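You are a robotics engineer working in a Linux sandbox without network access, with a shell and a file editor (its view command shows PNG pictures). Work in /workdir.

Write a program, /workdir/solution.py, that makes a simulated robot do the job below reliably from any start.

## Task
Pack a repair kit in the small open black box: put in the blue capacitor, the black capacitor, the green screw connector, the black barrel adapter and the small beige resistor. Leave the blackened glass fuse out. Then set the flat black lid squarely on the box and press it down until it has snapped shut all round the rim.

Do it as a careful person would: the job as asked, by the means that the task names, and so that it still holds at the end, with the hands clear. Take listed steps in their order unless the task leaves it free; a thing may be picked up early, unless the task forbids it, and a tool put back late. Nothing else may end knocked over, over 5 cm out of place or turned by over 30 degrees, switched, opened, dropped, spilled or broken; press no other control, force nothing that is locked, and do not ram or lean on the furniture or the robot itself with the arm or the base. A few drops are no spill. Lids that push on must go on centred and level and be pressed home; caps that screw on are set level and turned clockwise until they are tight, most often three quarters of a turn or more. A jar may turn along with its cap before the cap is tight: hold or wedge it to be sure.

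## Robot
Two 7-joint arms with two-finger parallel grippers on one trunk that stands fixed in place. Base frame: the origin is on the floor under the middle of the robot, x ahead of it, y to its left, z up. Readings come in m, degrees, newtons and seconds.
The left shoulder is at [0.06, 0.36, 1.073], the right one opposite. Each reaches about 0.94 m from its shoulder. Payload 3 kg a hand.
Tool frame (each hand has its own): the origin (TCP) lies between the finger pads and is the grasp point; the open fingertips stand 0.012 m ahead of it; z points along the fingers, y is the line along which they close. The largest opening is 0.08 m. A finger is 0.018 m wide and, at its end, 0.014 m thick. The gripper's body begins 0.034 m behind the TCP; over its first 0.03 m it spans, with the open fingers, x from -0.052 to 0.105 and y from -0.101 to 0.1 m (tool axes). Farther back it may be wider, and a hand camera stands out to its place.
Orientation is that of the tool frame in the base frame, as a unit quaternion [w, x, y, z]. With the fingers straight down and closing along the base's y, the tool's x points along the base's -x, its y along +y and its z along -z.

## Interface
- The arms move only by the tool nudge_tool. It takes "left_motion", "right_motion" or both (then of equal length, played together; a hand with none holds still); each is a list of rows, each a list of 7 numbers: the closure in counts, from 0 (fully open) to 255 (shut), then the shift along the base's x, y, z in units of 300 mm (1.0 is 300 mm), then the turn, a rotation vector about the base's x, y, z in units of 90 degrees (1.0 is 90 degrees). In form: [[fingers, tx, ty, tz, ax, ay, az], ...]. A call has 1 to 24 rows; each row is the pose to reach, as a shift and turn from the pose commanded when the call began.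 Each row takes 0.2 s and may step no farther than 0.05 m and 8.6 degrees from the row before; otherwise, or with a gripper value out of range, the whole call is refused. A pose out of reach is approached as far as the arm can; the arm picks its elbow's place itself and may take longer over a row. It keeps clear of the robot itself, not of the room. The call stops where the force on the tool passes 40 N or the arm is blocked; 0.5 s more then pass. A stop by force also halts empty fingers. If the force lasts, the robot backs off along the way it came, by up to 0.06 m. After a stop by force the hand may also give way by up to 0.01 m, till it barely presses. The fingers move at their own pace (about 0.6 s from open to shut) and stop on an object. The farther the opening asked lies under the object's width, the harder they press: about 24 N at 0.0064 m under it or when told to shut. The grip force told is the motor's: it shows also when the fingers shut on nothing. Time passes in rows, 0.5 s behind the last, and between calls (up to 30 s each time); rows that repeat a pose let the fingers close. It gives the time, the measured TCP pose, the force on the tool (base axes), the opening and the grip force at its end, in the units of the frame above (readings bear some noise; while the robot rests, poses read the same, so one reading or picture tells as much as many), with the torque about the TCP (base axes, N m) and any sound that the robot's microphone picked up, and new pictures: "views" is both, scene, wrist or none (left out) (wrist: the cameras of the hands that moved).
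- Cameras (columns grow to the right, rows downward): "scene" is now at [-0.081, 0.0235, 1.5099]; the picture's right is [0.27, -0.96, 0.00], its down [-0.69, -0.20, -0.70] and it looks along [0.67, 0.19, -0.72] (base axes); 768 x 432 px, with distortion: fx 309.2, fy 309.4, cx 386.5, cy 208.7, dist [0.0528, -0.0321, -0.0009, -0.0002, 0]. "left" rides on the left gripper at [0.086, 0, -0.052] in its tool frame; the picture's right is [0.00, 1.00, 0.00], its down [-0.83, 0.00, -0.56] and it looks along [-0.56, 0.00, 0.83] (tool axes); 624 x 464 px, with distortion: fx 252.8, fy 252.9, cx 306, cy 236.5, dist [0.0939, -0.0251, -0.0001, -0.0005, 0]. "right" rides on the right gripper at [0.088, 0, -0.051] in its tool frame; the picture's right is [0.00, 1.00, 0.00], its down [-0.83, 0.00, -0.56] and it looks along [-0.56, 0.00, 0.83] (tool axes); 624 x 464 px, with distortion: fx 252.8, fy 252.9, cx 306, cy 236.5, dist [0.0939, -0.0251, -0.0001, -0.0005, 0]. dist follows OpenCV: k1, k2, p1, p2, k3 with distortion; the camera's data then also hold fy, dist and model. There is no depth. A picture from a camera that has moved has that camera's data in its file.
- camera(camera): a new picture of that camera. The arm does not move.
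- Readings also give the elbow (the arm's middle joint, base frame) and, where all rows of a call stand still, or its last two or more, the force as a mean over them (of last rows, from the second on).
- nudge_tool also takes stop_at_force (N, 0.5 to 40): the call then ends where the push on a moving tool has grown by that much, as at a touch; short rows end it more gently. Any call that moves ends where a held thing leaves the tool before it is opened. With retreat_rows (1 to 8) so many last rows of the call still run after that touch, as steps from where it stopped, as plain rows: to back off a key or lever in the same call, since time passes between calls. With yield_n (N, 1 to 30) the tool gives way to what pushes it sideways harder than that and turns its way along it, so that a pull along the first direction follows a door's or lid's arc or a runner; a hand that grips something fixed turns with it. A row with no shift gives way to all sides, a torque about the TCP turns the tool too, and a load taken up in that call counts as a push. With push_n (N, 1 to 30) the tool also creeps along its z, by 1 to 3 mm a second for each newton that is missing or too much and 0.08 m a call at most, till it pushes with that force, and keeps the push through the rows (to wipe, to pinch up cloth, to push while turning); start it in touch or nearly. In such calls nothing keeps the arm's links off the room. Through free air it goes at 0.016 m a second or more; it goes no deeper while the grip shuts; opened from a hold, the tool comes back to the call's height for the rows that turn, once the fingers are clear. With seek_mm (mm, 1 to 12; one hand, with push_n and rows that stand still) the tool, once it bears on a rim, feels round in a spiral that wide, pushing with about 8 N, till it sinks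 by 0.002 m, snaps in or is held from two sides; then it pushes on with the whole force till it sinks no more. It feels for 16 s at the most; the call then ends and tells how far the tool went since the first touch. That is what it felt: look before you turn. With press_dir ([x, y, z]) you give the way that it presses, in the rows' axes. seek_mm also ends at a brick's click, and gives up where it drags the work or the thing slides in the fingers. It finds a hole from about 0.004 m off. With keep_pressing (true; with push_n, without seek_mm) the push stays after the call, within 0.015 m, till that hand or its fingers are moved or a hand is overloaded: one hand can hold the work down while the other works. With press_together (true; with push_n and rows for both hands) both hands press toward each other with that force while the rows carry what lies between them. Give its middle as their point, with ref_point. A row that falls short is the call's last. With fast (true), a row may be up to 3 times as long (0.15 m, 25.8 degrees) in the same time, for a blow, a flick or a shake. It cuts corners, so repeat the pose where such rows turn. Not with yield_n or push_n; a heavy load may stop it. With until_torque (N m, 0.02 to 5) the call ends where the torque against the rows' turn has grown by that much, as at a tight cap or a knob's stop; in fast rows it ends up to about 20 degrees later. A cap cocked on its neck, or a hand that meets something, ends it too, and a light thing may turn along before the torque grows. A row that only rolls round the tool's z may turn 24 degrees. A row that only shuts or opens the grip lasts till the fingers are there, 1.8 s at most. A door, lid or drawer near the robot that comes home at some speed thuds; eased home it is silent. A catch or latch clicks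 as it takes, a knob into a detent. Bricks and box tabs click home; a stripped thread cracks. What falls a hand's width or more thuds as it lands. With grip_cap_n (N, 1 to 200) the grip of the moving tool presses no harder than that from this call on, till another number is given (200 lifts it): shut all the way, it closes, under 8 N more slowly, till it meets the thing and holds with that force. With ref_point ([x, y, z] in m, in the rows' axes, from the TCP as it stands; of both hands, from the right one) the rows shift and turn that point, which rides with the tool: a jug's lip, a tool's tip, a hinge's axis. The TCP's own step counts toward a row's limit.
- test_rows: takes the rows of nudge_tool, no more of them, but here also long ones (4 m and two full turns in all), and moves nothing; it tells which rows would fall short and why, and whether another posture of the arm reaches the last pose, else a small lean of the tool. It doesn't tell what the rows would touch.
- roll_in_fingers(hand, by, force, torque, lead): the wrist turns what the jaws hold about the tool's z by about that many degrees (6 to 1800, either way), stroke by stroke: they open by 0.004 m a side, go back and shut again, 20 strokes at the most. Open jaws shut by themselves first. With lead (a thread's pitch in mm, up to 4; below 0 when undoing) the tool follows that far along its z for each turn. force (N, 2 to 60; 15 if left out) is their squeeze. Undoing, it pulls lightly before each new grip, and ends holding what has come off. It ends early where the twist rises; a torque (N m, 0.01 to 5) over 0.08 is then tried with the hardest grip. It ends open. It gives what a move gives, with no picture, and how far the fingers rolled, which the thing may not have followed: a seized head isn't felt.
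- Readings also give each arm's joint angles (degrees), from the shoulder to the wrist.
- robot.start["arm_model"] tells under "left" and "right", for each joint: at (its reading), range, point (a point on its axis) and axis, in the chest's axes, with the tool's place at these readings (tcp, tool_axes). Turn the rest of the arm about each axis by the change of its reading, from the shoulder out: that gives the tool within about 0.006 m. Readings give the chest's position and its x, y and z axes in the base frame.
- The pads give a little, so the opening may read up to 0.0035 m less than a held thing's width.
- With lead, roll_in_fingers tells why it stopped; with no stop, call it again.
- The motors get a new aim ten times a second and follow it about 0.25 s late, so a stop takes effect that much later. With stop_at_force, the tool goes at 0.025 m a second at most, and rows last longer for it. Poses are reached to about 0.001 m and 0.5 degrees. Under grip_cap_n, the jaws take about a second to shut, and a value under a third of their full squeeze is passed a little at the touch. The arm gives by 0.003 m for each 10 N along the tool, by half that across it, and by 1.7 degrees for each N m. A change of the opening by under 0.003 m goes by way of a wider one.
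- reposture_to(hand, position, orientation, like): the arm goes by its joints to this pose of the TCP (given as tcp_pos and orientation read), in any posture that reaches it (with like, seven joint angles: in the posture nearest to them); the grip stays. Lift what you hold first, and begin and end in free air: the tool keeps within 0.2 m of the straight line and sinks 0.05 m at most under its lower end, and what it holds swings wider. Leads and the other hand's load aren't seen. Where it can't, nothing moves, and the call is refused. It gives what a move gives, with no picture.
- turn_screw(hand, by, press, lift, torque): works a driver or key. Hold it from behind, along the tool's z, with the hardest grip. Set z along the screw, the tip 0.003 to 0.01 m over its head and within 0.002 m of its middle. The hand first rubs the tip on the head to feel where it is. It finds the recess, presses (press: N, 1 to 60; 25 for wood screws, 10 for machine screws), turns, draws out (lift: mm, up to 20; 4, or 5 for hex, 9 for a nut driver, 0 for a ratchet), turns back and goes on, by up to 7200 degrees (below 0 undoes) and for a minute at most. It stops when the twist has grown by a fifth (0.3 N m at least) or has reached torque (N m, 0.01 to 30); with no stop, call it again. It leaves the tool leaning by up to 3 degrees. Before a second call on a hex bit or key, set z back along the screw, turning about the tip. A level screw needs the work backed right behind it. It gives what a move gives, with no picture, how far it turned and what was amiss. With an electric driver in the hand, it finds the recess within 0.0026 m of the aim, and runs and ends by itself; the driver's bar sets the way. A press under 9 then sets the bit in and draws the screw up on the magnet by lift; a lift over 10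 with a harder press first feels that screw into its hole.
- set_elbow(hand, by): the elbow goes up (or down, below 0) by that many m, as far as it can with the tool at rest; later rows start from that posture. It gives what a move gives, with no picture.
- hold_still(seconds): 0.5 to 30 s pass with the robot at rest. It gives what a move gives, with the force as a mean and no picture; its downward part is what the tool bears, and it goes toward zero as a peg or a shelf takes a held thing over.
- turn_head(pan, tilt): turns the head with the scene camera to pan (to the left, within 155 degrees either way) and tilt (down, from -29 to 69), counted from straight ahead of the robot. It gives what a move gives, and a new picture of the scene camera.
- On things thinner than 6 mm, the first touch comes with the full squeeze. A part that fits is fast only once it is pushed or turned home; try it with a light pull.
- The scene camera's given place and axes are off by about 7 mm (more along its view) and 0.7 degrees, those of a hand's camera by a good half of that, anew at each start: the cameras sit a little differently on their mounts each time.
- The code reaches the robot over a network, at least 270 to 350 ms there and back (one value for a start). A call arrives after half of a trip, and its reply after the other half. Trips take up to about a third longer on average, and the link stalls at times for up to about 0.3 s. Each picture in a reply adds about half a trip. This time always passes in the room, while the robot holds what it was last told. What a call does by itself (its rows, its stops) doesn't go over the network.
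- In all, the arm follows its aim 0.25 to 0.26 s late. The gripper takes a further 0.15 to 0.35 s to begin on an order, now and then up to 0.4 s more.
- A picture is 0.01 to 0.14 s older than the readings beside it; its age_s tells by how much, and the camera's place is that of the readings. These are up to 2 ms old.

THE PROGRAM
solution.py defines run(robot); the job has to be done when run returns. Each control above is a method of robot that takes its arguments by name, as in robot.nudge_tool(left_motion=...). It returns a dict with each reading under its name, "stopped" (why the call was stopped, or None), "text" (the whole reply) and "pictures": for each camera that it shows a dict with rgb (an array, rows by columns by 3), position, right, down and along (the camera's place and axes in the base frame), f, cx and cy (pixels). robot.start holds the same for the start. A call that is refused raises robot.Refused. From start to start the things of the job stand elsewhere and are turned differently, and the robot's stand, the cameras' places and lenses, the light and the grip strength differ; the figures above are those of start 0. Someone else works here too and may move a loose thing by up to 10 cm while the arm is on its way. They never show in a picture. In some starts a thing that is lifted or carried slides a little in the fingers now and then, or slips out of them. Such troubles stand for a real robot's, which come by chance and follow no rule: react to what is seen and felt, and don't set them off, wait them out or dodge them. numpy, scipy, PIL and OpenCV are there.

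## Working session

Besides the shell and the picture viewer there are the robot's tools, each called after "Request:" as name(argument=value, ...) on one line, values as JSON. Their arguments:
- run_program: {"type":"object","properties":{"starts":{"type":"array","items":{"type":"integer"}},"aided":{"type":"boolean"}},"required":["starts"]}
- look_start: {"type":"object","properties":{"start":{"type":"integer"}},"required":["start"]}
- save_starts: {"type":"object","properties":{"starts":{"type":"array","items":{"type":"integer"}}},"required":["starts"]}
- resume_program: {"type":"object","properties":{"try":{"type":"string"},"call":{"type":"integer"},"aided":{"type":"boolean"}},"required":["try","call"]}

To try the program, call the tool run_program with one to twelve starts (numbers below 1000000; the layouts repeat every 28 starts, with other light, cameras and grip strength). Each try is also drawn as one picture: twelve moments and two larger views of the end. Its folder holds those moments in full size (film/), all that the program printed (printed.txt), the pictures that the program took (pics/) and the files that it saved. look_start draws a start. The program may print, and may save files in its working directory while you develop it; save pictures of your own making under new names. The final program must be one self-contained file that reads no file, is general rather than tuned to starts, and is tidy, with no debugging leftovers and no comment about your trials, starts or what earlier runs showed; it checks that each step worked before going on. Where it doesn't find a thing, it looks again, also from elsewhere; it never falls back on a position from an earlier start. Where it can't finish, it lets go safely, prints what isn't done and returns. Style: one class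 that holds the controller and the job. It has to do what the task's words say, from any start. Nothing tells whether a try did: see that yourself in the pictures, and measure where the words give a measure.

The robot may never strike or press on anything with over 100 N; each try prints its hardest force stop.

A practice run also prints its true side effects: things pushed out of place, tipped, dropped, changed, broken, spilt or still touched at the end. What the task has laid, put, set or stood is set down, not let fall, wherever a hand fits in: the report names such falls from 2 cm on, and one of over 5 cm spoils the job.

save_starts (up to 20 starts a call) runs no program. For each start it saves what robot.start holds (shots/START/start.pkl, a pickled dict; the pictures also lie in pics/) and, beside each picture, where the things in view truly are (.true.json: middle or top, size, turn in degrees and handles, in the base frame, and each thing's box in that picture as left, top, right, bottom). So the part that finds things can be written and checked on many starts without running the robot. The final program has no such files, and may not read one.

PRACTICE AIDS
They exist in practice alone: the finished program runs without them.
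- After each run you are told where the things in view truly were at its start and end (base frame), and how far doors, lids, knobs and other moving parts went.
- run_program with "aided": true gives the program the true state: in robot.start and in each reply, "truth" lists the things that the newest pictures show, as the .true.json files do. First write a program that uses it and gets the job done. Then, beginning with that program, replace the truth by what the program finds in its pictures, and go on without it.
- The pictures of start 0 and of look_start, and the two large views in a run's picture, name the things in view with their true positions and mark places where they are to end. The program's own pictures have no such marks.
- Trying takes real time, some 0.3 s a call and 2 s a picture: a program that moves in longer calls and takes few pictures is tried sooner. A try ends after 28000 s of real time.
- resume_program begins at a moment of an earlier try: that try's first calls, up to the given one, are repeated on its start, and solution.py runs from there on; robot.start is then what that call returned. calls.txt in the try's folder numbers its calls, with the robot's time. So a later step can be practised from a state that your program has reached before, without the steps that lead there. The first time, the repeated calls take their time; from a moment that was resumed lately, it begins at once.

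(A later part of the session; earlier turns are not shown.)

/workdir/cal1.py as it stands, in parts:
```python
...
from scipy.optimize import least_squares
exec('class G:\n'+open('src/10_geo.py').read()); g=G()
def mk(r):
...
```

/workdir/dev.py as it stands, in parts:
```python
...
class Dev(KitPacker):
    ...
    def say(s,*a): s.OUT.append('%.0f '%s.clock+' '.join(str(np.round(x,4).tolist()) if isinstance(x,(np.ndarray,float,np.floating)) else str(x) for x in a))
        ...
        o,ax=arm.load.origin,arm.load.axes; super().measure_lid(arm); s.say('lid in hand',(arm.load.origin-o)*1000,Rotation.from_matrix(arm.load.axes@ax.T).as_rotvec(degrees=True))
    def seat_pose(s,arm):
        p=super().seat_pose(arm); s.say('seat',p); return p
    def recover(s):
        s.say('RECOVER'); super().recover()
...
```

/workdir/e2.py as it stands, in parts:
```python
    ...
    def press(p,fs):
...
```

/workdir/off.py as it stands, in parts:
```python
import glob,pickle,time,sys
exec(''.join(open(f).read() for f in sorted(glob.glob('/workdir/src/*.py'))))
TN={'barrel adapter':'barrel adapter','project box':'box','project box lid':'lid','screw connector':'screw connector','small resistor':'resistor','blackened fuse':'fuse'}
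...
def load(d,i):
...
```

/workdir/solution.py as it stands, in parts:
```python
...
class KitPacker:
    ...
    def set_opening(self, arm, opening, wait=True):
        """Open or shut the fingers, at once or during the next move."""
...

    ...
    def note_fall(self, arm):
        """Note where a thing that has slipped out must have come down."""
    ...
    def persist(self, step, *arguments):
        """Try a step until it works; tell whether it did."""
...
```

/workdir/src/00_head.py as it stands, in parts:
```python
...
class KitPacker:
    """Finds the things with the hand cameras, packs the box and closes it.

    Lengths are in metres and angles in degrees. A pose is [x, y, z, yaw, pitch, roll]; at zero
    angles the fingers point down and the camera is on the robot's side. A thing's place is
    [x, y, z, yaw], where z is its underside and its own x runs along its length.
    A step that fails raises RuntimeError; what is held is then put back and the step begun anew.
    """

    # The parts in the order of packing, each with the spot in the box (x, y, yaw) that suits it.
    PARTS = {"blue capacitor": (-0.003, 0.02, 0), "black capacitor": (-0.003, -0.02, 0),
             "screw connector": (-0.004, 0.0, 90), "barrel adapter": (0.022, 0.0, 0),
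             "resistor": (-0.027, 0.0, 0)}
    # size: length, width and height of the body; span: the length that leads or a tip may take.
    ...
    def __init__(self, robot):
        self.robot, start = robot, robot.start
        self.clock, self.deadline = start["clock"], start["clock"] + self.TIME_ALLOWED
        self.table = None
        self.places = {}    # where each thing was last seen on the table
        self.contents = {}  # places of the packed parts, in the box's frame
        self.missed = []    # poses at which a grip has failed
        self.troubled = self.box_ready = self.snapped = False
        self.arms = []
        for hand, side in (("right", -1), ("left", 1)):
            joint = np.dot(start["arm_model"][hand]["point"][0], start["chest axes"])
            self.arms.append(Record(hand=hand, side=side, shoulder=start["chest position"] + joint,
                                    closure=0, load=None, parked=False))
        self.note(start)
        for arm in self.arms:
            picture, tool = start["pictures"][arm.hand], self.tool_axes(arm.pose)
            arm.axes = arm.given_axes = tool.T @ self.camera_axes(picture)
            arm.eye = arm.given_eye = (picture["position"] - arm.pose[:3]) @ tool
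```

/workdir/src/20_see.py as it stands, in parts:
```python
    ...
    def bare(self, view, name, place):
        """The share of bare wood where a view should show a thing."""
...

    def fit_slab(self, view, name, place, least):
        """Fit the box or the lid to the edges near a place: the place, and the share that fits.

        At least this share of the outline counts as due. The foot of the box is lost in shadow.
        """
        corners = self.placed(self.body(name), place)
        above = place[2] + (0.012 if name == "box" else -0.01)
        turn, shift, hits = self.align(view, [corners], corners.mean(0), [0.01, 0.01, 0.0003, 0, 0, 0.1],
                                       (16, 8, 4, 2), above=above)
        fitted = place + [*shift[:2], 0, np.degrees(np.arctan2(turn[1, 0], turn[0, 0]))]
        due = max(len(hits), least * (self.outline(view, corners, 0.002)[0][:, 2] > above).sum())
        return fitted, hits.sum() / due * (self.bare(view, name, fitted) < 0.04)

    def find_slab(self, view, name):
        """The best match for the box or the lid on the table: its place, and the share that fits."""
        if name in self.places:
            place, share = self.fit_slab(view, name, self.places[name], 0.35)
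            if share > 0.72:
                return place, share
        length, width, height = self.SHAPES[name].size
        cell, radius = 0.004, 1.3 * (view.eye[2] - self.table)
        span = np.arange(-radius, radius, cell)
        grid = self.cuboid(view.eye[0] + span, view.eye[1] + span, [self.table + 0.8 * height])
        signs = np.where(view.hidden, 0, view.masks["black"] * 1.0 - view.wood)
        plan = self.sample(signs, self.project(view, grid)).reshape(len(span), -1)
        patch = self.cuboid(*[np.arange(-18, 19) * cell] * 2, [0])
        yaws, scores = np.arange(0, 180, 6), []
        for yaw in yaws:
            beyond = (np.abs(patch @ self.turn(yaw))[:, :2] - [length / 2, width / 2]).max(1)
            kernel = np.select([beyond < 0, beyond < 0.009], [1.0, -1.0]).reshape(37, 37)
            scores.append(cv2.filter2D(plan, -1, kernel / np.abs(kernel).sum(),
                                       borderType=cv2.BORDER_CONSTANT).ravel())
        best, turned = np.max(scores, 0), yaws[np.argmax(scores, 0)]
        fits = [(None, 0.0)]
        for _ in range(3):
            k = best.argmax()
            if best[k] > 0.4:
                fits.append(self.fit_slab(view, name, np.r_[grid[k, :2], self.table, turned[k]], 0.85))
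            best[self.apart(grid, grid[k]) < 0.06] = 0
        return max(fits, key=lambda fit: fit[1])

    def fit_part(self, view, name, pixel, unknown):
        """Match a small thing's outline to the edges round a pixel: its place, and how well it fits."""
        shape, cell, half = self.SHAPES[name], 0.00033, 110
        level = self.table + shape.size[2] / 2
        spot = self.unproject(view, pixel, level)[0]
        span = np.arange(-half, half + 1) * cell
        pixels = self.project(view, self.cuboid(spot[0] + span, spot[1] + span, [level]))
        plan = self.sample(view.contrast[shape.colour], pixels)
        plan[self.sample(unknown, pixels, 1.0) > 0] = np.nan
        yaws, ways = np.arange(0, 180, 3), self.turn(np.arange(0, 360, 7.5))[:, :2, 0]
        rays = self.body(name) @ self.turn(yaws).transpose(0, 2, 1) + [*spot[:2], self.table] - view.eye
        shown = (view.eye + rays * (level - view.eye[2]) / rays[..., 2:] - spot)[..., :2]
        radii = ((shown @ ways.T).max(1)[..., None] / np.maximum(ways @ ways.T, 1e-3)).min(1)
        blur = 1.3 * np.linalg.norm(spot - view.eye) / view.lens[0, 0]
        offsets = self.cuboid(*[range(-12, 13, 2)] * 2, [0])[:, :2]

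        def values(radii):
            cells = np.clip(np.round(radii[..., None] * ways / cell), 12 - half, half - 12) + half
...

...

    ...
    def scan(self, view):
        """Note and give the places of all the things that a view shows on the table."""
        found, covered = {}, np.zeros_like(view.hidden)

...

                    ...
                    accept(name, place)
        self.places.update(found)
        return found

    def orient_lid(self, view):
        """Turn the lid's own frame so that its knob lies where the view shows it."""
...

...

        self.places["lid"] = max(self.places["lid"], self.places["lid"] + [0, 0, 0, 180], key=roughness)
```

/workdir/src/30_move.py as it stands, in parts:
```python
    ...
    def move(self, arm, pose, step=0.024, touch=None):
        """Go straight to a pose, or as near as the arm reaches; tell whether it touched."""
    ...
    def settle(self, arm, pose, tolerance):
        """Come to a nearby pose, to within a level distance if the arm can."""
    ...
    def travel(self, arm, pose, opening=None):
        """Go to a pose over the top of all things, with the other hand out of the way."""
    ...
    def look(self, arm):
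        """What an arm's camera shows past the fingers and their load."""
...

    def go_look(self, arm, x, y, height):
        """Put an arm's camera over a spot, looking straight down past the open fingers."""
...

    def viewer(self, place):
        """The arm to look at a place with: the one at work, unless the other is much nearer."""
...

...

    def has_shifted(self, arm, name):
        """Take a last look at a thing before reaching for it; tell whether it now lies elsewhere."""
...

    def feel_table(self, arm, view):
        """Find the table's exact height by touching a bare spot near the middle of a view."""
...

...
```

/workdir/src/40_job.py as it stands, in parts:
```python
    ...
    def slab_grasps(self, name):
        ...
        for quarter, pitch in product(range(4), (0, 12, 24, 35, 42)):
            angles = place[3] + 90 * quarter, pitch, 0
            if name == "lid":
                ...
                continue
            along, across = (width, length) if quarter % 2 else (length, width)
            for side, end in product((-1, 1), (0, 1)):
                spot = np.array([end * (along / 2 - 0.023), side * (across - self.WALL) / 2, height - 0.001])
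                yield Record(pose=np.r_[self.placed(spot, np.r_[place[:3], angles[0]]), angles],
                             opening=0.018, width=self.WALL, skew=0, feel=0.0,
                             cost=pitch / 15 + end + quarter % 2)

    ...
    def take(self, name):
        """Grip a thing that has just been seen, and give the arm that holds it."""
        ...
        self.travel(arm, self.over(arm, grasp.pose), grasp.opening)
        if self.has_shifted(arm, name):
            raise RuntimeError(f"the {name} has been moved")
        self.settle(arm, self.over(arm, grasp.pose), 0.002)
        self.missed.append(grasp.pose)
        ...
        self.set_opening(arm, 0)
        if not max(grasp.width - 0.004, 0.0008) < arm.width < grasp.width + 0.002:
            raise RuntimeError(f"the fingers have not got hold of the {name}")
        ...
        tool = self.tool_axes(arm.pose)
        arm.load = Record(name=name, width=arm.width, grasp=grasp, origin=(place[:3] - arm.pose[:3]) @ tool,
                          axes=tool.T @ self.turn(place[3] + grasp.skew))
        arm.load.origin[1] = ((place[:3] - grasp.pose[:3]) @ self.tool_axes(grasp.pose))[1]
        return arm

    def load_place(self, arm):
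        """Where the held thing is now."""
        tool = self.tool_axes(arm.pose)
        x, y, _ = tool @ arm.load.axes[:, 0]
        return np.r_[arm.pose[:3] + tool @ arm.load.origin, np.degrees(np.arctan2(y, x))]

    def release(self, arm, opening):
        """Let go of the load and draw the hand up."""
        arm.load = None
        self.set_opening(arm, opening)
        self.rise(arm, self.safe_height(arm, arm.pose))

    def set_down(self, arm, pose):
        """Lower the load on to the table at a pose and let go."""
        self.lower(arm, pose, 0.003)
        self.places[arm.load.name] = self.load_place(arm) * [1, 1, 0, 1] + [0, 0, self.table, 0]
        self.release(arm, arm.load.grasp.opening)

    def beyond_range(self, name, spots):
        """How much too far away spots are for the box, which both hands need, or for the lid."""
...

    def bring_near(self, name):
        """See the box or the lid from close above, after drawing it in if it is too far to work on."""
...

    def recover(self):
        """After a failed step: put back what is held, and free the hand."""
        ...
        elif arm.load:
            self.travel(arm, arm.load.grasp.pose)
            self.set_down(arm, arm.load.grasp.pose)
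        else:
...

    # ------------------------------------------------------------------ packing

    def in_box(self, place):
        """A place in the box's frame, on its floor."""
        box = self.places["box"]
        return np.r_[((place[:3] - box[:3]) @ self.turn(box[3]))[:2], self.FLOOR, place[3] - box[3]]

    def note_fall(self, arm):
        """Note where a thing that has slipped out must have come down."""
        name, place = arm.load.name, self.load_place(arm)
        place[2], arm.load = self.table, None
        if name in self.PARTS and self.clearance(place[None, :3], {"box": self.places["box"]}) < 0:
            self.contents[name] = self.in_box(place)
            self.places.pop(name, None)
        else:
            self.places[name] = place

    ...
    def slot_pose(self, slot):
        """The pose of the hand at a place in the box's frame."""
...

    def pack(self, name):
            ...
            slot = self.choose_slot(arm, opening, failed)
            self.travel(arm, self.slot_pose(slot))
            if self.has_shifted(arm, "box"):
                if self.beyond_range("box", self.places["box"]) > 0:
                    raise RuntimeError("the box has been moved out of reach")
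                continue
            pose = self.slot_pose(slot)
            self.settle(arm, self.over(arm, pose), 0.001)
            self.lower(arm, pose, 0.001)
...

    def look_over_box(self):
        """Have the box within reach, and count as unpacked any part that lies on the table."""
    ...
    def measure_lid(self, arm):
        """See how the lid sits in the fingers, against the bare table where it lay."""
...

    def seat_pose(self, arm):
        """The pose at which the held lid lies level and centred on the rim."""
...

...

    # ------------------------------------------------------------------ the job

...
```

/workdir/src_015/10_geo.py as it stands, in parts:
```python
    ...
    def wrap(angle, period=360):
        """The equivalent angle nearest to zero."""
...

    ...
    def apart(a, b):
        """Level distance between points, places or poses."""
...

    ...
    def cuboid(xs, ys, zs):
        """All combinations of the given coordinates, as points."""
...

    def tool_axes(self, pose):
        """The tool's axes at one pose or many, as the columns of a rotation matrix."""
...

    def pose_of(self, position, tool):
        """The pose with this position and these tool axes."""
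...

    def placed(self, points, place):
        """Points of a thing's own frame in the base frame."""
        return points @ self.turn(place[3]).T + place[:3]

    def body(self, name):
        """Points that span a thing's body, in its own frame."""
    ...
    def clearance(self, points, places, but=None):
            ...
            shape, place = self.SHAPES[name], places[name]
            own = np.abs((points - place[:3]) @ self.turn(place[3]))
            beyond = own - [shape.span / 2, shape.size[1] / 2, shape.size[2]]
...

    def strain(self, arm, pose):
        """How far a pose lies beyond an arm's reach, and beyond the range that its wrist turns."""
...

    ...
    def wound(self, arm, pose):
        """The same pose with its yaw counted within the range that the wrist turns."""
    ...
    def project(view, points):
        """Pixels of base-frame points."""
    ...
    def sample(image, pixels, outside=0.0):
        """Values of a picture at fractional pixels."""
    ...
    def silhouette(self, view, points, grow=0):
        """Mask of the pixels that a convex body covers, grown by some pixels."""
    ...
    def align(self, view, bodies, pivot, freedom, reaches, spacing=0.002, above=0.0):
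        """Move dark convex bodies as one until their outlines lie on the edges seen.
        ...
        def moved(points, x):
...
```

View /workdir/tmp/a.png

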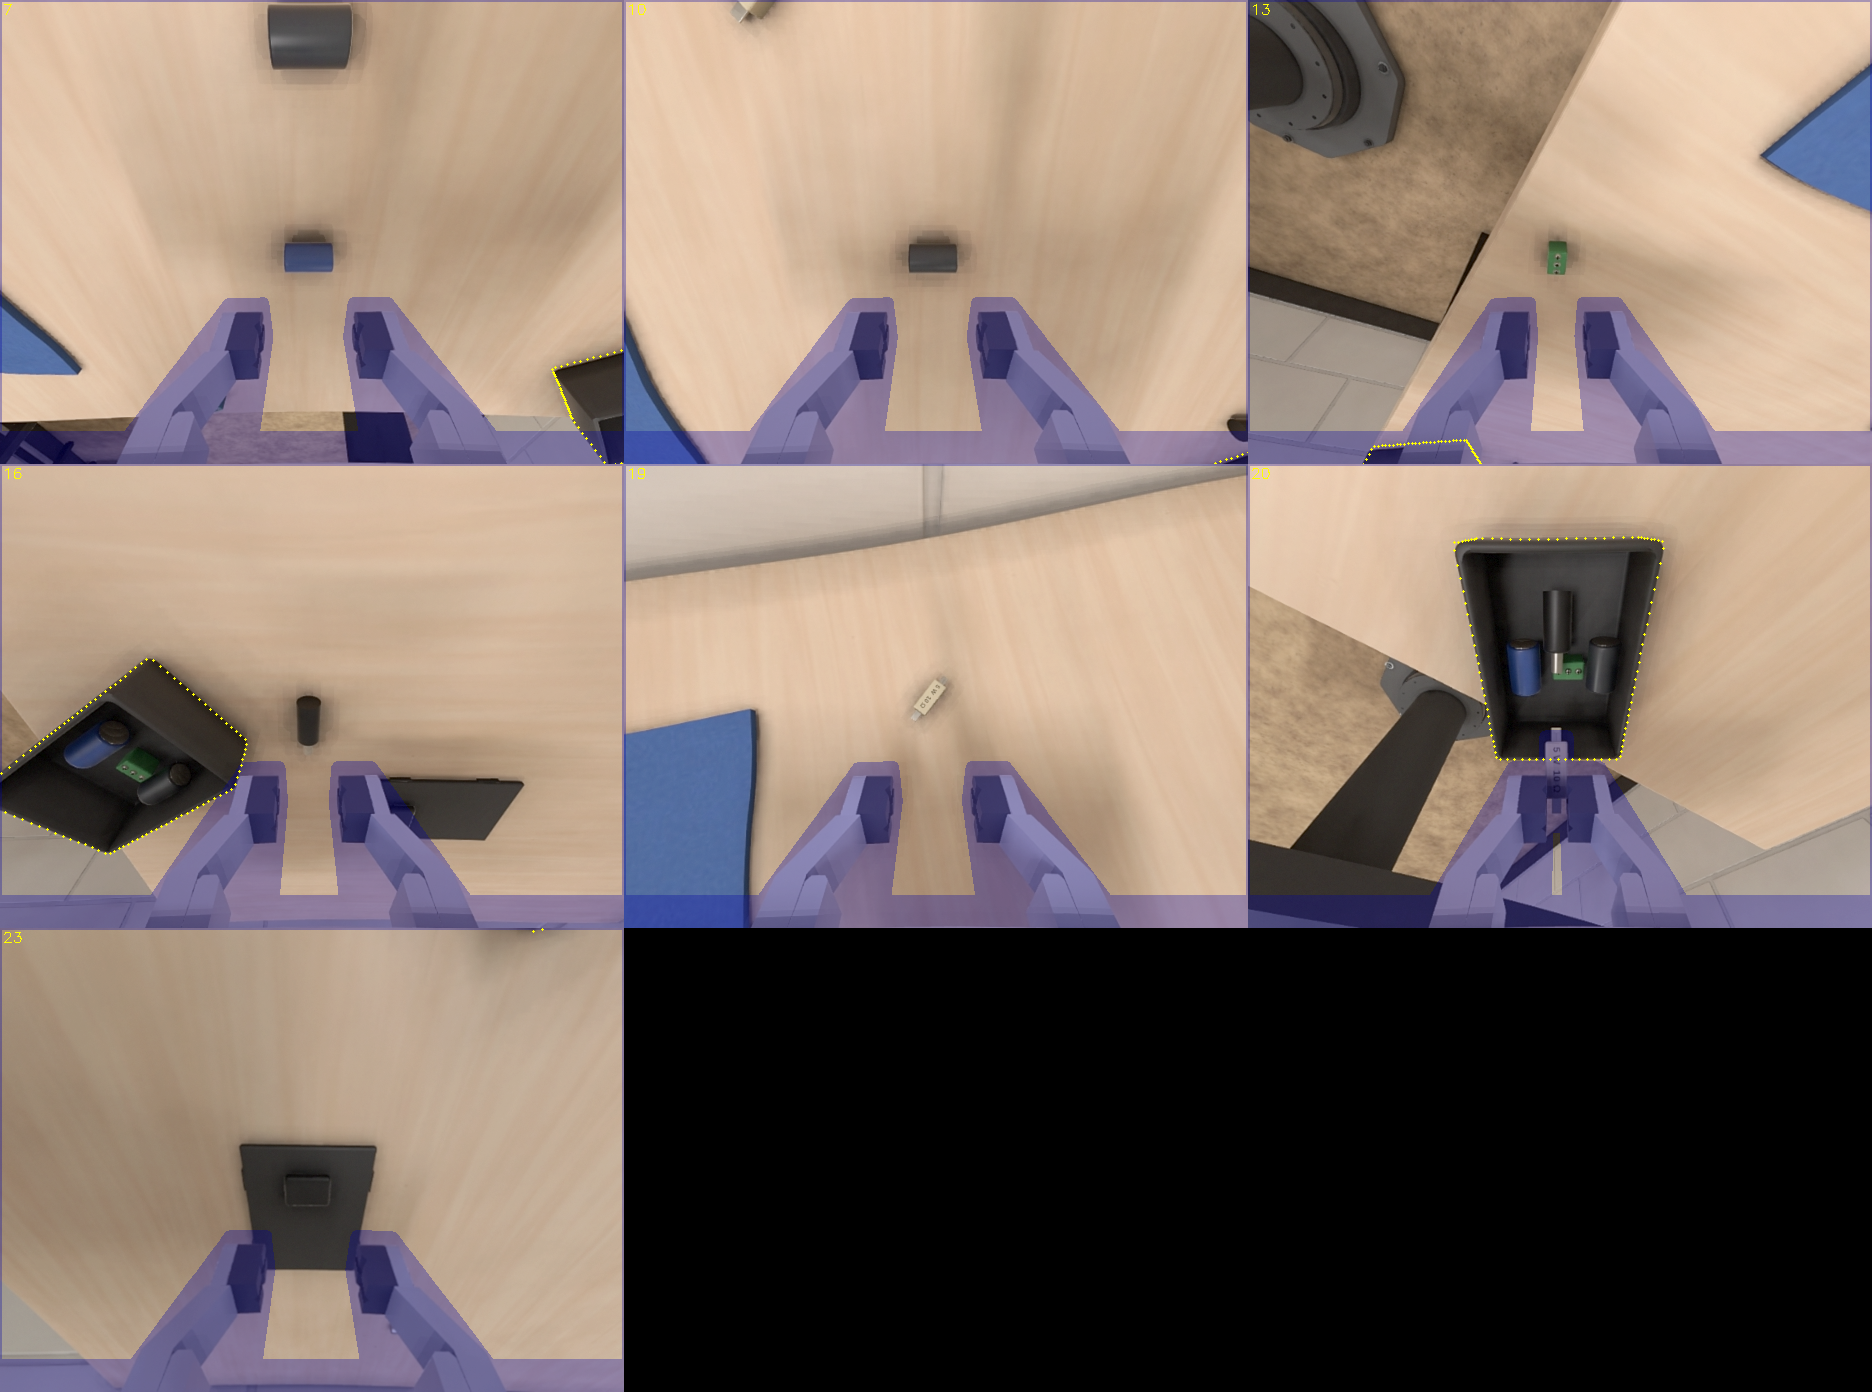

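```bash
cd /workdir; cp -r src src_017; cat > ed.py <<'E'
H,G,S,M,J=['/workdir/src/'+x for x in ('00_head.py','10_geo.py','20_see.py','30_move.py','40_job.py')]
def sub(f,a,b):
    s=open(f).read(); assert s.count(a)==1,(f,a,s.count(a)); open(f,'w').write(s.replace(a,b))
def cut(f,a,b,new):
    s=open(f).read(); assert s.count(a)==1,(f,a,s.count(a)); i=s.index(a); j=s.index(b,i); open(f,'w').write(s[:i]+new+s[j:])
E
python3 - <<'E'
from ed import *
sub(H,'''angles the fingers point down and the camera is on the robot's side. A thing's place is
    [x, y, z, yaw], where z is its underside and its own x runs along its length.''','''angles the fingers point down and the camera is on the robot's side. A thing's place is
    [x, y, z, yaw], with pitch and roll if it leans: z is its underside, and its own x runs along it.''')
sub(H,'''        self.troubled =''','''        self.fallen = None  # the lid's load record, while it may lie on the box unfastened
        self.troubled =''')
sub(G,'return points @ self.turn(place[3]).T + place[:3]','return points @ self.turn(*place[3:]).T + place[:3]')
sub(G,'np.abs((points - place[:3]) @ self.turn(place[3]))','np.abs((points - place[:3]) @ self.turn(*place[3:]))')
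sub(S,'''        fitted = place + [*shift[:2], 0, np.degrees(np.arctan2(turn[1, 0], turn[0, 0]))]
''','''        fitted = place[:4] + [*shift[:2], 0, np.degrees(np.arctan2(turn[1, 0], turn[0, 0]))]
''')
cut(S,'    def find_slab','    def fit_part','''    def guess_slab(self, view, name, level, least):
        """Up to three places at some level where a dark patch is shaped like the box or the lid."""
        length, width, height = self.SHAPES[name].size
        cell, radius = 0.004, 1.3 * (view.eye[2] - self.table)
        span = np.arange(-radius, radius, cell)
        grid = self.cuboid(view.eye[0] + span, view.eye[1] + span, [level + 0.8 * height])
        signs = np.where(view.hidden, 0, view.masks["black"] * 1.0 - view.wood)
        plan = self.sample(signs, self.project(view, grid)).reshape(len(span), -1)
        patch = self.cuboid(*[np.arange(-18, 19) * cell] * 2, [0])
        yaws, scores = np.arange(0, 180, 6), []
        for yaw in yaws:
            beyond = (np.abs(patch @ self.turn(yaw))[:, :2] - [length / 2, width / 2]).max(1)
            kernel = np.select([beyond < 0, beyond < 0.009], [1.0, -1.0]).reshape(37, 37)
            scores.append(cv2.filter2D(plan, -1, kernel / np.abs(kernel).sum(),
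                                       borderType=cv2.BORDER_CONSTANT).ravel())
        best, turned = np.max(scores, 0), yaws[np.argmax(scores, 0)]
        for _ in range(3):
            k = best.argmax()
            if best[k] > least:
                yield np.r_[grid[k, :2], level, turned[k]]
            best[self.apart(grid, grid[k]) < 0.06] = 0

    def find_slab(self, view, name):
        """The best match for the box or the lid on the table: its place, and the share that fits."""
        if name in self.places:
            place, share = self.fit_slab(view, name, self.places[name], 0.35)
            if share > 0.72:
                return place, share
        fits = [self.fit_slab(view, name, guess, 0.85) for guess in self.guess_slab(view, name, self.table, 0.4)]
        return max(fits, key=lambda fit: fit[1], default=(None, 0.0))

    def fit_fallen_lid(self, view):
        """The place of a lid that lies beside the box, leans against it or lies on its rim."""
        box, height = self.places["box"], self.SHAPES["box"].size[2]
        view = Record(**vars(view))
        view.hidden = view.hidden | self.silhouette(view, self.placed(self.body("box"), box), 2)
        fits = [(15, box + [0, 0, height, 0])]
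        for rise, lean in ((0, 0), (height, 0), (0.6 * height, 0.3)):
            for guess in self.guess_slab(view, "lid", self.table + rise, 0.1):
                turn, shift, hits = self.align(view, [self.placed(self.body("lid"), guess)], guess[:3],
                                               [0.01, 0.01, 0.02 * lean, lean, lean, 0.1], (16, 12, 8, 4, 2, 2))
                place = self.pose_of(guess[:3] + shift, turn @ self.turn(guess[3]) @ self.FINGERS_DOWN)
                if self.apart(place, box) < 0.2 and self.bare(view, "lid", place) < 0.05:
                    fits.append((hits.sum() - 0.5 * (~hits).sum() - 20 * lean, place))
        return max(fits, key=lambda fit: fit[0])[1]

''')
sub(S,'''        """Note and give the places of all the things that a view shows on the table."""
''','''        """The places of all the things that a view shows on the table.

        They are noted if the camera is right above the thing, or if it is new or has moved.
        """
''')
sub(S,'''            if name in self.places:
                place[3] = self.places[name][3] + self.wrap(place[3] - self.places[name][3], 180)
            found[name] = place
''','''            known = self.places.setdefault(name, place)
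            place[3] = known[3] + self.wrap(place[3] - known[3], 180)
            if self.apart(place, view.eye) < 0.03 or self.apart(place, known) > 0.006:
                self.places[name] = place
            found[name] = place
''')
sub(S,'''        self.places.update(found)
''','')
sub(S,'''        self.places["lid"] = max(self.places["lid"], self.places["lid"] + [0, 0, 0, 180], key=roughness)
''','''        place = self.places["lid"]
        self.places["lid"] = max(place, np.r_[place[:3], place[3] + 180, -place[4:]], key=roughness)
''')
cut(M,'    def has_shifted','    def feel_table','''    def glance(self, arm, name):
        """Take a last look at a thing before reaching for it; give its place as it seems from here."""
        place, view = self.places[name], self.look(arm)
        found = self.scan(view)
        if name not in found and self.bare(view, name, place) > (0.4 if name in self.PARTS else 0.05):
            raise RuntimeError(f"the {name} is no longer where it was")
        return found.get(name, place)

''')
cut(J,'''            angles = place[3] + 90 * quarter, pitch, 0''','''            along, across =''','''            tool = self.turn(*place[3:]) @ self.turn(90 * quarter, pitch) @ self.FINGERS_DOWN
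            if name == "lid":
                lean, gap = np.radians(pitch), self.KNOB.size[1 - quarter % 2]
                lift = height + 0.0008 + self.TIP * np.cos(lean) + 0.009 * np.sin(lean)
                yield Record(pose=self.pose_of(self.placed(np.array([self.KNOB.x, 0, lift]), place), tool),
                             opening=gap + 0.012, width=gap, skew=0, feel=0.004,
                             cost=pitch + (0, 6, 3, 6)[quarter])
                continue
''')
sub(J,'''                yield Record(pose=np.r_[self.placed(spot, np.r_[place[:3], angles[0]]), angles],
''','''                yield Record(pose=self.pose_of(self.placed(spot, place + [0, 0, 0, 90 * quarter]), tool),
''')
sub(J,'''        if self.has_shifted(arm, name):
            raise RuntimeError(f"the {name} has been moved")
''','''        if not self.fallen and self.apart(self.glance(arm, name), place) > 0.006:
            raise RuntimeError(f"the {name} has been moved")
''')
sub(J,'max(grasp.width - 0.004, 0.0008)','max(grasp.width - 0.0028, 0.0008)')
cut(J,'        arm.load = Record(name=name','    def release','''        arm.load = Record(name=name, width=arm.width, grasp=grasp, origin=(place[:3] - arm.pose[:3]) @ tool,
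                          axes=tool.T @ self.turn(grasp.skew) @ self.turn(*place[3:]))
        arm.load.origin[1] = ((place[:3] - grasp.pose[:3]) @ self.tool_axes(grasp.pose))[1]
        arm.load.home = self.fallen.home if self.fallen else self.load_place(arm)
        self.fallen = None
        return arm

    def load_place(self, arm):
        """Where the held thing is now."""
        tool = self.tool_axes(arm.pose)
        x, y, _ = tool @ arm.load.axes[:, 0]
        return np.r_[arm.pose[:3] + tool @ arm.load.origin, np.degrees(np.arctan2(y, x))]

    def pose_for(self, arm, place):
        """The pose at which the held thing lies level at a place, whichever way round is easier."""
        def effort(pose):
            stretch, twist = self.strain(arm, pose)
            return (twist > 0) + 10 * max(stretch + 0.01, 0) + 1e-4 * abs(self.wound(arm, pose)[3] - arm.pose[3])

        tools = (self.turn(place[3] + flip) @ arm.load.axes.T for flip in (0, 180))
        return min((self.pose_of(place[:3] - tool @ arm.load.origin, tool) for tool in tools), key=effort)

''')
cut(J,'    def recover(self)','    # ------------------------------------------------------------------ packing','''    def put_back(self, arm):
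        """Set the load down where it came from; the box, open or shut, stays where it is."""
        if arm.load.name == "box" or self.snapped:
            pose = np.r_[arm.pose[:2], min(arm.load.grasp.pose[2], arm.pose[2] - 0.001), arm.pose[3:]]
        else:
            pose = self.pose_for(arm, arm.load.home)
            self.travel(arm, pose)
        self.set_down(arm, pose)

    def recover(self):
        """After a failed step: put back what is held, and free the hand."""
        self.box_ready = False
        arm = min(self.arms, key=lambda arm: arm.parked)
        if arm.load:
            self.put_back(arm)
        else:
            self.release(arm, arm.width + 0.006 * (arm.closure == 255))
        self.troubled = False

''')
sub(J,'''        name, place = arm.load.name, self.load_place(arm)
        place[2], arm.load = self.table, None
''','''        name, place = arm.load.name, self.load_place(arm)
        if name == "lid" and self.apart(place, self.places["box"]) < 0.15:
            self.fallen = arm.load
        place[2], arm.load = self.table, None
''')
sub(J,'''            self.travel(arm, self.slot_pose(slot))
            if self.has_shifted(arm, "box"):
                if self.beyond_range("box", self.places["box"]) > 0:
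                    raise RuntimeError("the box has been moved out of reach")
                continue
            pose = self.slot_pose(slot)
''','''            box = self.places["box"]
            self.travel(arm, self.slot_pose(slot))
            seen = self.glance(arm, "box")
            if self.apart(seen, box) > 0.006:
                if self.beyond_range("box", seen) > 0:
                    raise RuntimeError("the box has been moved out of reach")
                continue
            if failed:
                self.places["box"] = seen
            pose = self.slot_pose(slot)
''')
sub(J,'''        self.travel(arm, arm.load.grasp.pose)
        view = self.make_view''','''        self.travel(arm, self.pose_for(arm, arm.load.home))
        view = self.make_view''')
cut(J,'    def seat_pose','    # ------------------------------------------------------------------ the job','''    def retrieve_lid(self):
        """Take a lid that has fallen on the box or by it, and lay it where it was."""
        middle = (self.places["box"] + self.places["lid"][:4]) / 2
        arm = self.viewer(middle)
        self.go_look(arm, *middle[:2], 0.22)
        view = self.look(arm)
        self.places["lid"] = self.fit_fallen_lid(view)
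        self.orient_lid(view)
        self.put_back(self.take("lid"))

    def press_lid_on(self, arm, offset):
        """Lay the held lid level on the rim, at a small offset from where it seems centred, and press."""
        self.measure_lid(arm)
        box, rim = self.places["box"], np.r_[offset, self.SHAPES["box"].size[2], 0]
        seat = self.pose_for(arm, box + rim)
        self.travel(arm, seat + np.r_[0.06 * self.turn(seat[3])[:, 0], 0, 0, 0])
        self.places["box"] = self.glance(arm, "box")
        if self.apart(self.places["box"], box) > 0.006:
            raise RuntimeError("the box has been moved")
        seat = self.pose_for(arm, self.places["box"] + rim)
        self.travel(arm, seat)
        self.move(arm, seat + 0.006 * self.RISE)
        self.settle(arm, seat + 0.006 * self.RISE, 0.0006)
        if not self.move(arm, seat - 0.004 * self.RISE, 0.0006, touch=3) or arm.pose[2] > seat[2] + 0.006:
            raise RuntimeError("the lid does not come down on the rim")
        self.move(arm, arm.pose - 0.014 * self.RISE, 0.0006, touch=24)

    def put_lid_on(self):
        """Set the lid on the box and press it home by its knob."""
        if self.fallen and not self.snapped:
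            self.retrieve_lid()
        if self.snapped:
            return
        if not self.box_ready:
            self.look_over_box()
        self.bring_near("lid")
        arm = self.take("lid")
        for offset in ((0, 0), (0.0015, 0), (-0.0015, 0), (0, 0.0015), (0, -0.0015)):
            self.press_lid_on(arm, offset)
            if self.snapped:
                self.places["lid"] = self.load_place(arm)
                self.release(arm, arm.load.grasp.opening)
                return
        raise RuntimeError("the lid does not snap")

    def press_rim(self):
        """Press on the lid's corners away from the knob, and feel that they are down."""
        arm = min(self.arms, key=lambda arm: arm.parked)
        lid = np.r_[self.places["box"][:3], self.places["lid"][3]]
        top = self.SHAPES["box"].size[2] + self.SHAPES["lid"].size[2]
        yaw = lid[3] + 90 * round((arm.pose[3] - lid[3]) / 90)
        for side in (-1, 1):
            pose = np.r_[self.placed(np.array([0.032, 0.016 * side, top + self.TIP]), lid), yaw, 0, 0]
            self.travel(arm, pose, 0.001)
            self.move(arm, pose + 0.003 * self.RISE)
            touched = self.move(arm, pose - 0.01 * self.RISE, 0.001, touch=16)
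            if not touched or arm.pose[2] > pose[2] + 0.002:
                raise RuntimeError("the lid is not down all round")

''')
sub('dev.py','''    def seat_pose(s,arm):
        p=super().seat_pose(arm); s.say('seat',p); return p
''','''    def pose_for(s,arm,place):
        p=super().pose_for(arm,place); s.say('pose_for',place,p); return p
    def fit_fallen_lid(s,view):
        p=super().fit_fallen_lid(view); s.say('fallen',p,[(t['centre'],t['yaw'],t['tilt']) for t in (getattr(s,'truth',None) or []) if 'lid' in t['name']]); return p
''')
E
./mk.sh dev; grep -n "" runs/017_start24/calls.txt | sed -n 88,122p | cut -d: -f2 | tr '\n' ';'
```

```text
1147 solution.py
88 207.2 s nudge_tool;89 208.5 s nudge_tool;90 211.5 s nudge_tool;91 211.8 s camera;92 216.9 s nudge_tool;93 221.0 s nudge_tool;94 221.3 s camera;95 227.7 s nudge_tool;96 229.4 s nudge_tool;97 229.7 s camera;98 233.3 s nudge_tool;99 235.9 s nudge_tool;100 236.9 s nudge_tool;101 238.3 s nudge_tool;102 240.0 s nudge_tool;103 241.1 s nudge_tool;104 241.4 s camera;105 244.5 s nudge_tool;106 244.9 s camera;107 246.9 s nudge_tool;108 247.9 s nudge_tool;109 250.7 s nudge_tool;110 255.9 s nudge_tool;111 258.2 s nudge_tool;112 259.5 s nudge_tool;113 260.5 s nudge_tool;114 261.9 s nudge_tool;115 263.0 s nudge_tool;116 266.5 s nudge_tool;117 267.8 s nudge_tool;118 269.1 s nudge_tool;119 270.3 s nudge_tool;120 273.7 s nudge_tool;121 275.3 s nudge_tool;122 279.8 s nudge_tool;
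```

```bash
cd /workdir; cat > dev_fall.py <<'E'

class Fall(Dev):
    DROPS=[(0.06,0,0),(0.02,0.012,8),(0.01,-0.05,15),(0.075,0.04,-20),(0.004,0.0,0),(0.11,-0.02,10)]
    def press_lid_on(s,arm,offset):
        if not s.DROPS: return super().press_lid_on(arm,offset)
        dx,dy,a=s.DROPS.pop(0); box=s.places['box']
        seat=s.pose_for(arm,box+[0,0,0.033,0]); p=seat+np.r_[s.turn(seat[3])@[dx,dy,0],a,0,0]
        s.travel(arm,p); load=arm.load; arm.load=None; s.set_opening(arm,0.036); s.move(arm,arm.pose+0.015*s.RISE); s.set_opening(arm,0); arm.load=load; s.say('DROPPED',dx,dy,a); s.note_fall(arm); raise RuntimeError('dropped on purpose')
def run(robot):
    r=pickle.loads(pickle.load(open('/workdir/runs/017_start24/log.pkl','rb'))[21])
    d=Fall.__new__(Fall); d.robot=robot; d.arms=r['arms']; d.places=r['places']; d.table=r['table']; d.contents=r['contents']; d.clock=r['clock']; d.deadline=3000
    d.missed=[]; d.fallen=None; d.troubled=d.snapped=d.box_ready=False; d.ATTEMPTS=9
    try: print(d.persist(d.put_lid_on) and d.persist(d.press_rim))
    except Exception: print(traceback.format_exc()[-1500:])
    pickle.dump(d.LOG,open('log.pkl','wb')); open('trace.txt','w').write('\n'.join(d.OUT)+'\n')
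E
cat dev_fall.py >> solution.py
```

```text
(no output)
```

Request:
resume_program(try="017_start24", call=91, aided=true)

```text
start 24: the program ran to its end; ended at 676 s after 191 calls; force stops 1, the hardest at 53 N; side effects: none; picture: runs/018_start24/film.png
truly, at the start (base frame, m): capacitor middle [0.75, 0.187, 0.748], turned 0.0 degrees; project box middle [0.615, -0.053, 0.756], turned -145.0 degrees; capacitor middle [0.84, 0.188, 0.748], turned 0.0 degrees; screw connector middle [0.594, 0.267, 0.745], turned -63.0 degrees; barrel adapter middle [0.71, -0.038, 0.746], turned 0.0 degrees; small resistor middle [0.95, 0.249, 0.744], turned 130.0 degrees; project box lid middle [0.8, -0.12, 0.744], turned 0.0 degrees; blackened fuse middle [0.93, -0.03, 0.743], turned 0.0 degrees
truly, at the end (base frame, m): capacitor middle [0.602, -0.044, 0.752], turned 125.0 degrees; project box middle [0.615, -0.055, 0.756], turned -145.0 degrees; capacitor middle [0.626, -0.076, 0.752], turned 125.0 degrees; screw connector middle [0.614, -0.062, 0.749], turned -55.0 degrees; barrel adapter middle [0.625, -0.045, 0.754], turned -52.0 degrees; small resistor middle [0.59, -0.07, 0.748], turned -146.0 degrees; project box lid middle [0.744, -0.079, 0.744], turned -1.0 degrees
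Setback: dropped on purpose.
Setback: dropped on purpose.
Setback: dropped on purpose.
Setback: dropped on purpose.
Setback: the fingers have not got hold of the lid.
Setback: the fingers have not got hold of the lid.
Setback: the fingers have not got hold of the lid.
Setback: the fingers have not got hold of the lid.
Setback: the right hand was stopped: stopped in row 5 (left hand): the force on the tool passed its limit at 53 N (the readings are from after the stop) (hand on the other arm); the commanded pose is now the measured one.
False
```

```bash
cd /workdir; d=$(ls -d runs/* | tail -1); echo $d; grep -v "pose_for" $d/trace.txt | cut -c1-200
```

```text
runs/018_start24
212   scan 0 box:e-1.4,0.8,-0.2 lid:e-0.6,0.2,-0.5
222   scan 1 lid:e-0.1,1.9,-0.2 fuse:e1.6,6.8,0.0
222 grasp lid right [0.7749, -0.118, 0.757, -0.1872, 0.0, 0.0] skew 0 open 0.035 w 0.023
230   scan 2 lid:e0.4,-0.5,-0.2
237   call [] stopped in row 8 (right hand): the force 3 [0.7751, -0.1179, 0.7563, -0.1147, 0.1145, -0.1147] [0.7, 0.6, -0.1] 0.0351
239 took lid 0.0229 [0.2412, -0.0246, 0.9]
248 DROPPED 0.06 0 0
248 RECOVER
248 release right None [0.6452, -0.0343, 0.8169, 35.0568, -0.2532, 0.0403]
256 fallen [0.6804, -0.0081, 0.7614, 35.078, 24.8162, 0.3365] [([0.682, -0.009, 0.765], 35.0, 24)]
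256 grasp lid left [0.6677, -0.0171, 0.7873, 35.078, 24.8162, 0.3365] skew 0 open 0.035 w 0.023
275 took lid 0.0229 [1.3198, 0.4436, -2.8781]
292   call [] stopped in row 23 (left hand): the force 3 [0.7234, -0.0819, 0.7571, 0.1147, -0.1145, -0.1147] [-1.2, 1.0, 1.2] 0.0229
292 release left lid [0.7234, -0.0819, 0.7571, 0.1147, -0.1145, -0.1147]
303   scan 4 box:e-1.4,0.2,-0.3 lid:e-0.7,0.8,0.3
306   scan 5 lid:e-1.3,1.3,0.2 fuse:e-0.6,3.5,3.0
306 grasp lid right [0.7207, -0.0808, 0.757, 0.2078, 0.0, 0.0] skew 0 open 0.035 w 0.023
319   scan 6 lid:e0.2,0.0,0.3 box:e-0.6,0.4,-0.4
325   call [] stopped in row 8 (right hand): the force 3 [0.7204, -0.0801, 0.7562, -0.0001, -0.1146, 0.1146] [0.1, -0.9, -0.2] 0.0351
328 took lid 0.0228 [-0.477, 0.7384, 0.3]
336 DROPPED 0.02 0.012 8
336 RECOVER
336 release right None [0.6041, -0.0482, 0.8161, 42.8155, -0.1067, -0.0418]
344 fallen [0.624, -0.0276, 0.773, 42.2385, -0.0, 0.0] [([0.624, -0.03, 0.777], 42.0, 0)]
344 grasp lid right [0.6055, -0.0444, 0.79, 42.2385, -0.0, 0.0] skew 0 open 0.035 w 0.023
354   call [] stopped in row 8 (right hand): the force 3 [0.6056, -0.0441, 0.7893, 41.9438, -0.3209, -0.123] [0.0, -0.3, 0.8] 0.0345
357 took lid 0.0232 [-0.5084, -0.1649, 0.4]
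366   call [] stopped in row 7 (right hand): the force 3 [0.7206, -0.0801, 0.7575, 0.1155, -0.4581, -0.2296] [-0.4, -0.3, 0.1] 0.0229
366 release right lid [0.7206, -0.0801, 0.7575, 0.1155, -0.4581, -0.2296]
377   scan 8 lid:e0.6,1.0,-0.6 box:e-0.8,1.2,-0.2 resis:e-35.0,214.3,59.0
385   scan 9
389   scan 10 lid:e-1.7,2.1,-0.7 box:e-2.2,2.3,-0.4
394   scan 11 lid:e-1.4,0.7,-0.6 fuse:e-0.8,3.7,3.0
394 grasp lid right [0.7186, -0.079, 0.757, -0.5655, 0.0, 0.0] skew 0 open 0.035 w 0.023
408   scan 12 lid:e0.5,-0.8,-0.6 box:e-1.5,2.1,-0.4
414   call [] stopped in row 8 (right hand): the force 3 [0.7192, -0.0782, 0.756, -0.4584, 0.0005, 0.1146] [-0.1, 0.7, 0.1] 0.0355
416 took lid 0.0231 [1.2286, -0.2762, 0.2]
424 DROPPED 0.01 -0.05 15
424 RECOVER
424 release right None [0.6324, -0.1025, 0.8163, 49.6945, -0.0559, -0.1522]
431 fallen [0.6744, -0.1029, 0.74, 41.1019, -0.0, 0.0] [([0.674, -0.105, 0.744], 41.0, 0)]
431 grasp lid right [0.6556, -0.1193, 0.757, 41.1019, -0.0, 0.0] skew 0 open 0.035 w 0.023
444   call [] stopped in row 9 (right hand): the force 3 [0.6559, -0.1191, 0.7562, 41.4743, -0.1072, -0.0406] [-0.8, 0.7, 0.0] 0.0348
447 took lid 0.023 [0.2233, 0.4929, 0.3]
456   call [] stopped in row 7 (right hand): the force 3 [0.72, -0.0796, 0.7575, -0.1137, -0.4586, -0.2287] [-0.8, 0.3, 0.2] 0.023
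456 release right lid [0.72, -0.0796, 0.7575, -0.1137, -0.4586, -0.2287]
467   scan 14 lid:e0.7,1.3,0.3 box:e-1.0,1.4,-0.1 resis:e-36.4,204.9,44.0
476   scan 15
480   scan 16 lid:e-1.4,2.3,0.1 box:e-2.3,2.5,-0.4
486   scan 17 lid:e-0.6,0.6,0.4 fuse:e-0.4,3.5,3.0
486 grasp lid right [0.7174, -0.0791, 0.757, -0.6246, 0.0, 0.0] skew 0 open 0.035 w 0.023
500   scan 18 lid:e0.6,-0.3,0.3
506   call [] stopped in row 8 (right hand): the force 3 [0.7179, -0.079, 0.7563, -0.6875, 0.0014, 0.2292] [0.0, 1.2, 0.5] 0.035
508 took lid 0.0231 [0.2836, -0.0843, 0.5]
516 DROPPED 0.075 0.04 -20
516 RECOVER
516 release right None [0.634, 0.0089, 0.8162, 14.7046, -0.1283, 0.099]
525 fallen [0.6666, 0.014, 0.778, 16.1799, 28.0112, -1.4077] [([0.668, 0.02, 0.765], 12.0, 20)]
525 grasp lid left [0.6529, 0.0105, 0.8047, 16.1799, 28.0112, -1.4077] skew 0 open 0.035 w 0.023
544 RECOVER
544 release left None [0.6537, 0.0102, 0.8008, 16.2117, 28.0405, -1.5321]
554 fallen [0.6661, 0.0139, 0.7744, 15.6903, 27.1215, -1.6488] [([0.668, 0.02, 0.765], 12.0, 20)]
554 grasp lid left [0.652, 0.0105, 0.801, 15.6903, 27.1215, -1.6488] skew 0 open 0.035 w 0.023
569 RECOVER
569 release left None [0.6523, 0.0102, 0.7967, 15.2998, 26.9662, -1.7805]
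579 fallen [0.6661, 0.0133, 0.776, 16.1197, 27.7993, -1.1679] [([0.668, 0.02, 0.765], 12.0, 20)]
579 grasp lid left [0.6523, 0.0097, 0.8027, 16.1197, 27.7993, -1.1679] skew 0 open 0.035 w 0.023
594 RECOVER
594 release left None [0.6518, 0.0101, 0.7976, 16.0607, 27.6265, -1.1507]
604 fallen [0.6658, 0.0191, 0.7612, 12.6886, 19.88, -6.264] [([0.668, 0.02, 0.765], 12.0, 20)]
604 grasp lid left [0.6481, 0.017, 0.7856, 12.6886, 19.88, -6.264] skew 0 open 0.035 w 0.023
618   call [] stopped in row 8 (left hand): the force  3 [0.6486, 0.0167, 0.7842, 12.5651, 19.9308, -6.2132] [0.0, -0.2, 0.0] 0.0352
620 took lid 0.0229 [0.746, -0.3733, -0.2295]
631   call [] stopped in row 5 (left hand): the force  3 [0.7186, -0.0784, 0.7591, -0.6875, 0.3438, -0.0021] [0.0, 0.9, 0.9] 0.0229
631 release left lid [0.7186, -0.0784, 0.7591, -0.6875, 0.3438, -0.0021]
642   scan 23 box:e-0.6,0.4,-0.2 lid:e-0.8,0.7,0.4
645   scan 24 lid:e-0.6,0.3,0.3 box:e-0.4,0.1,-0.1 resis:e-35.4,129.5,59.0
645 grasp lid right [0.7178, -0.0784, 0.757, -0.5775, 0.0, 0.0] skew 0 open 0.035 w 0.023
656   scan 25 lid:e0.4,-0.6,0.2
664 RECOVER
664 release right None [0.7171, -0.0789, 0.7835, -0.5731, 0.114, -0.1152]
671   scan 26 lid:e1.4,-0.2,0.3 box:e0.9,-0.3,-0.2
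673   scan 27 lid:e1.4,-0.2,0.3 box:e0.9,-0.3,-0.2
676   call [] stopped in row 5 (left hand): the force  None [0.6557, -0.0683, 0.8274, 88.4704, 13.2673, 6.5167] [-0.6, 0.3, 0.3] 0.0802
```

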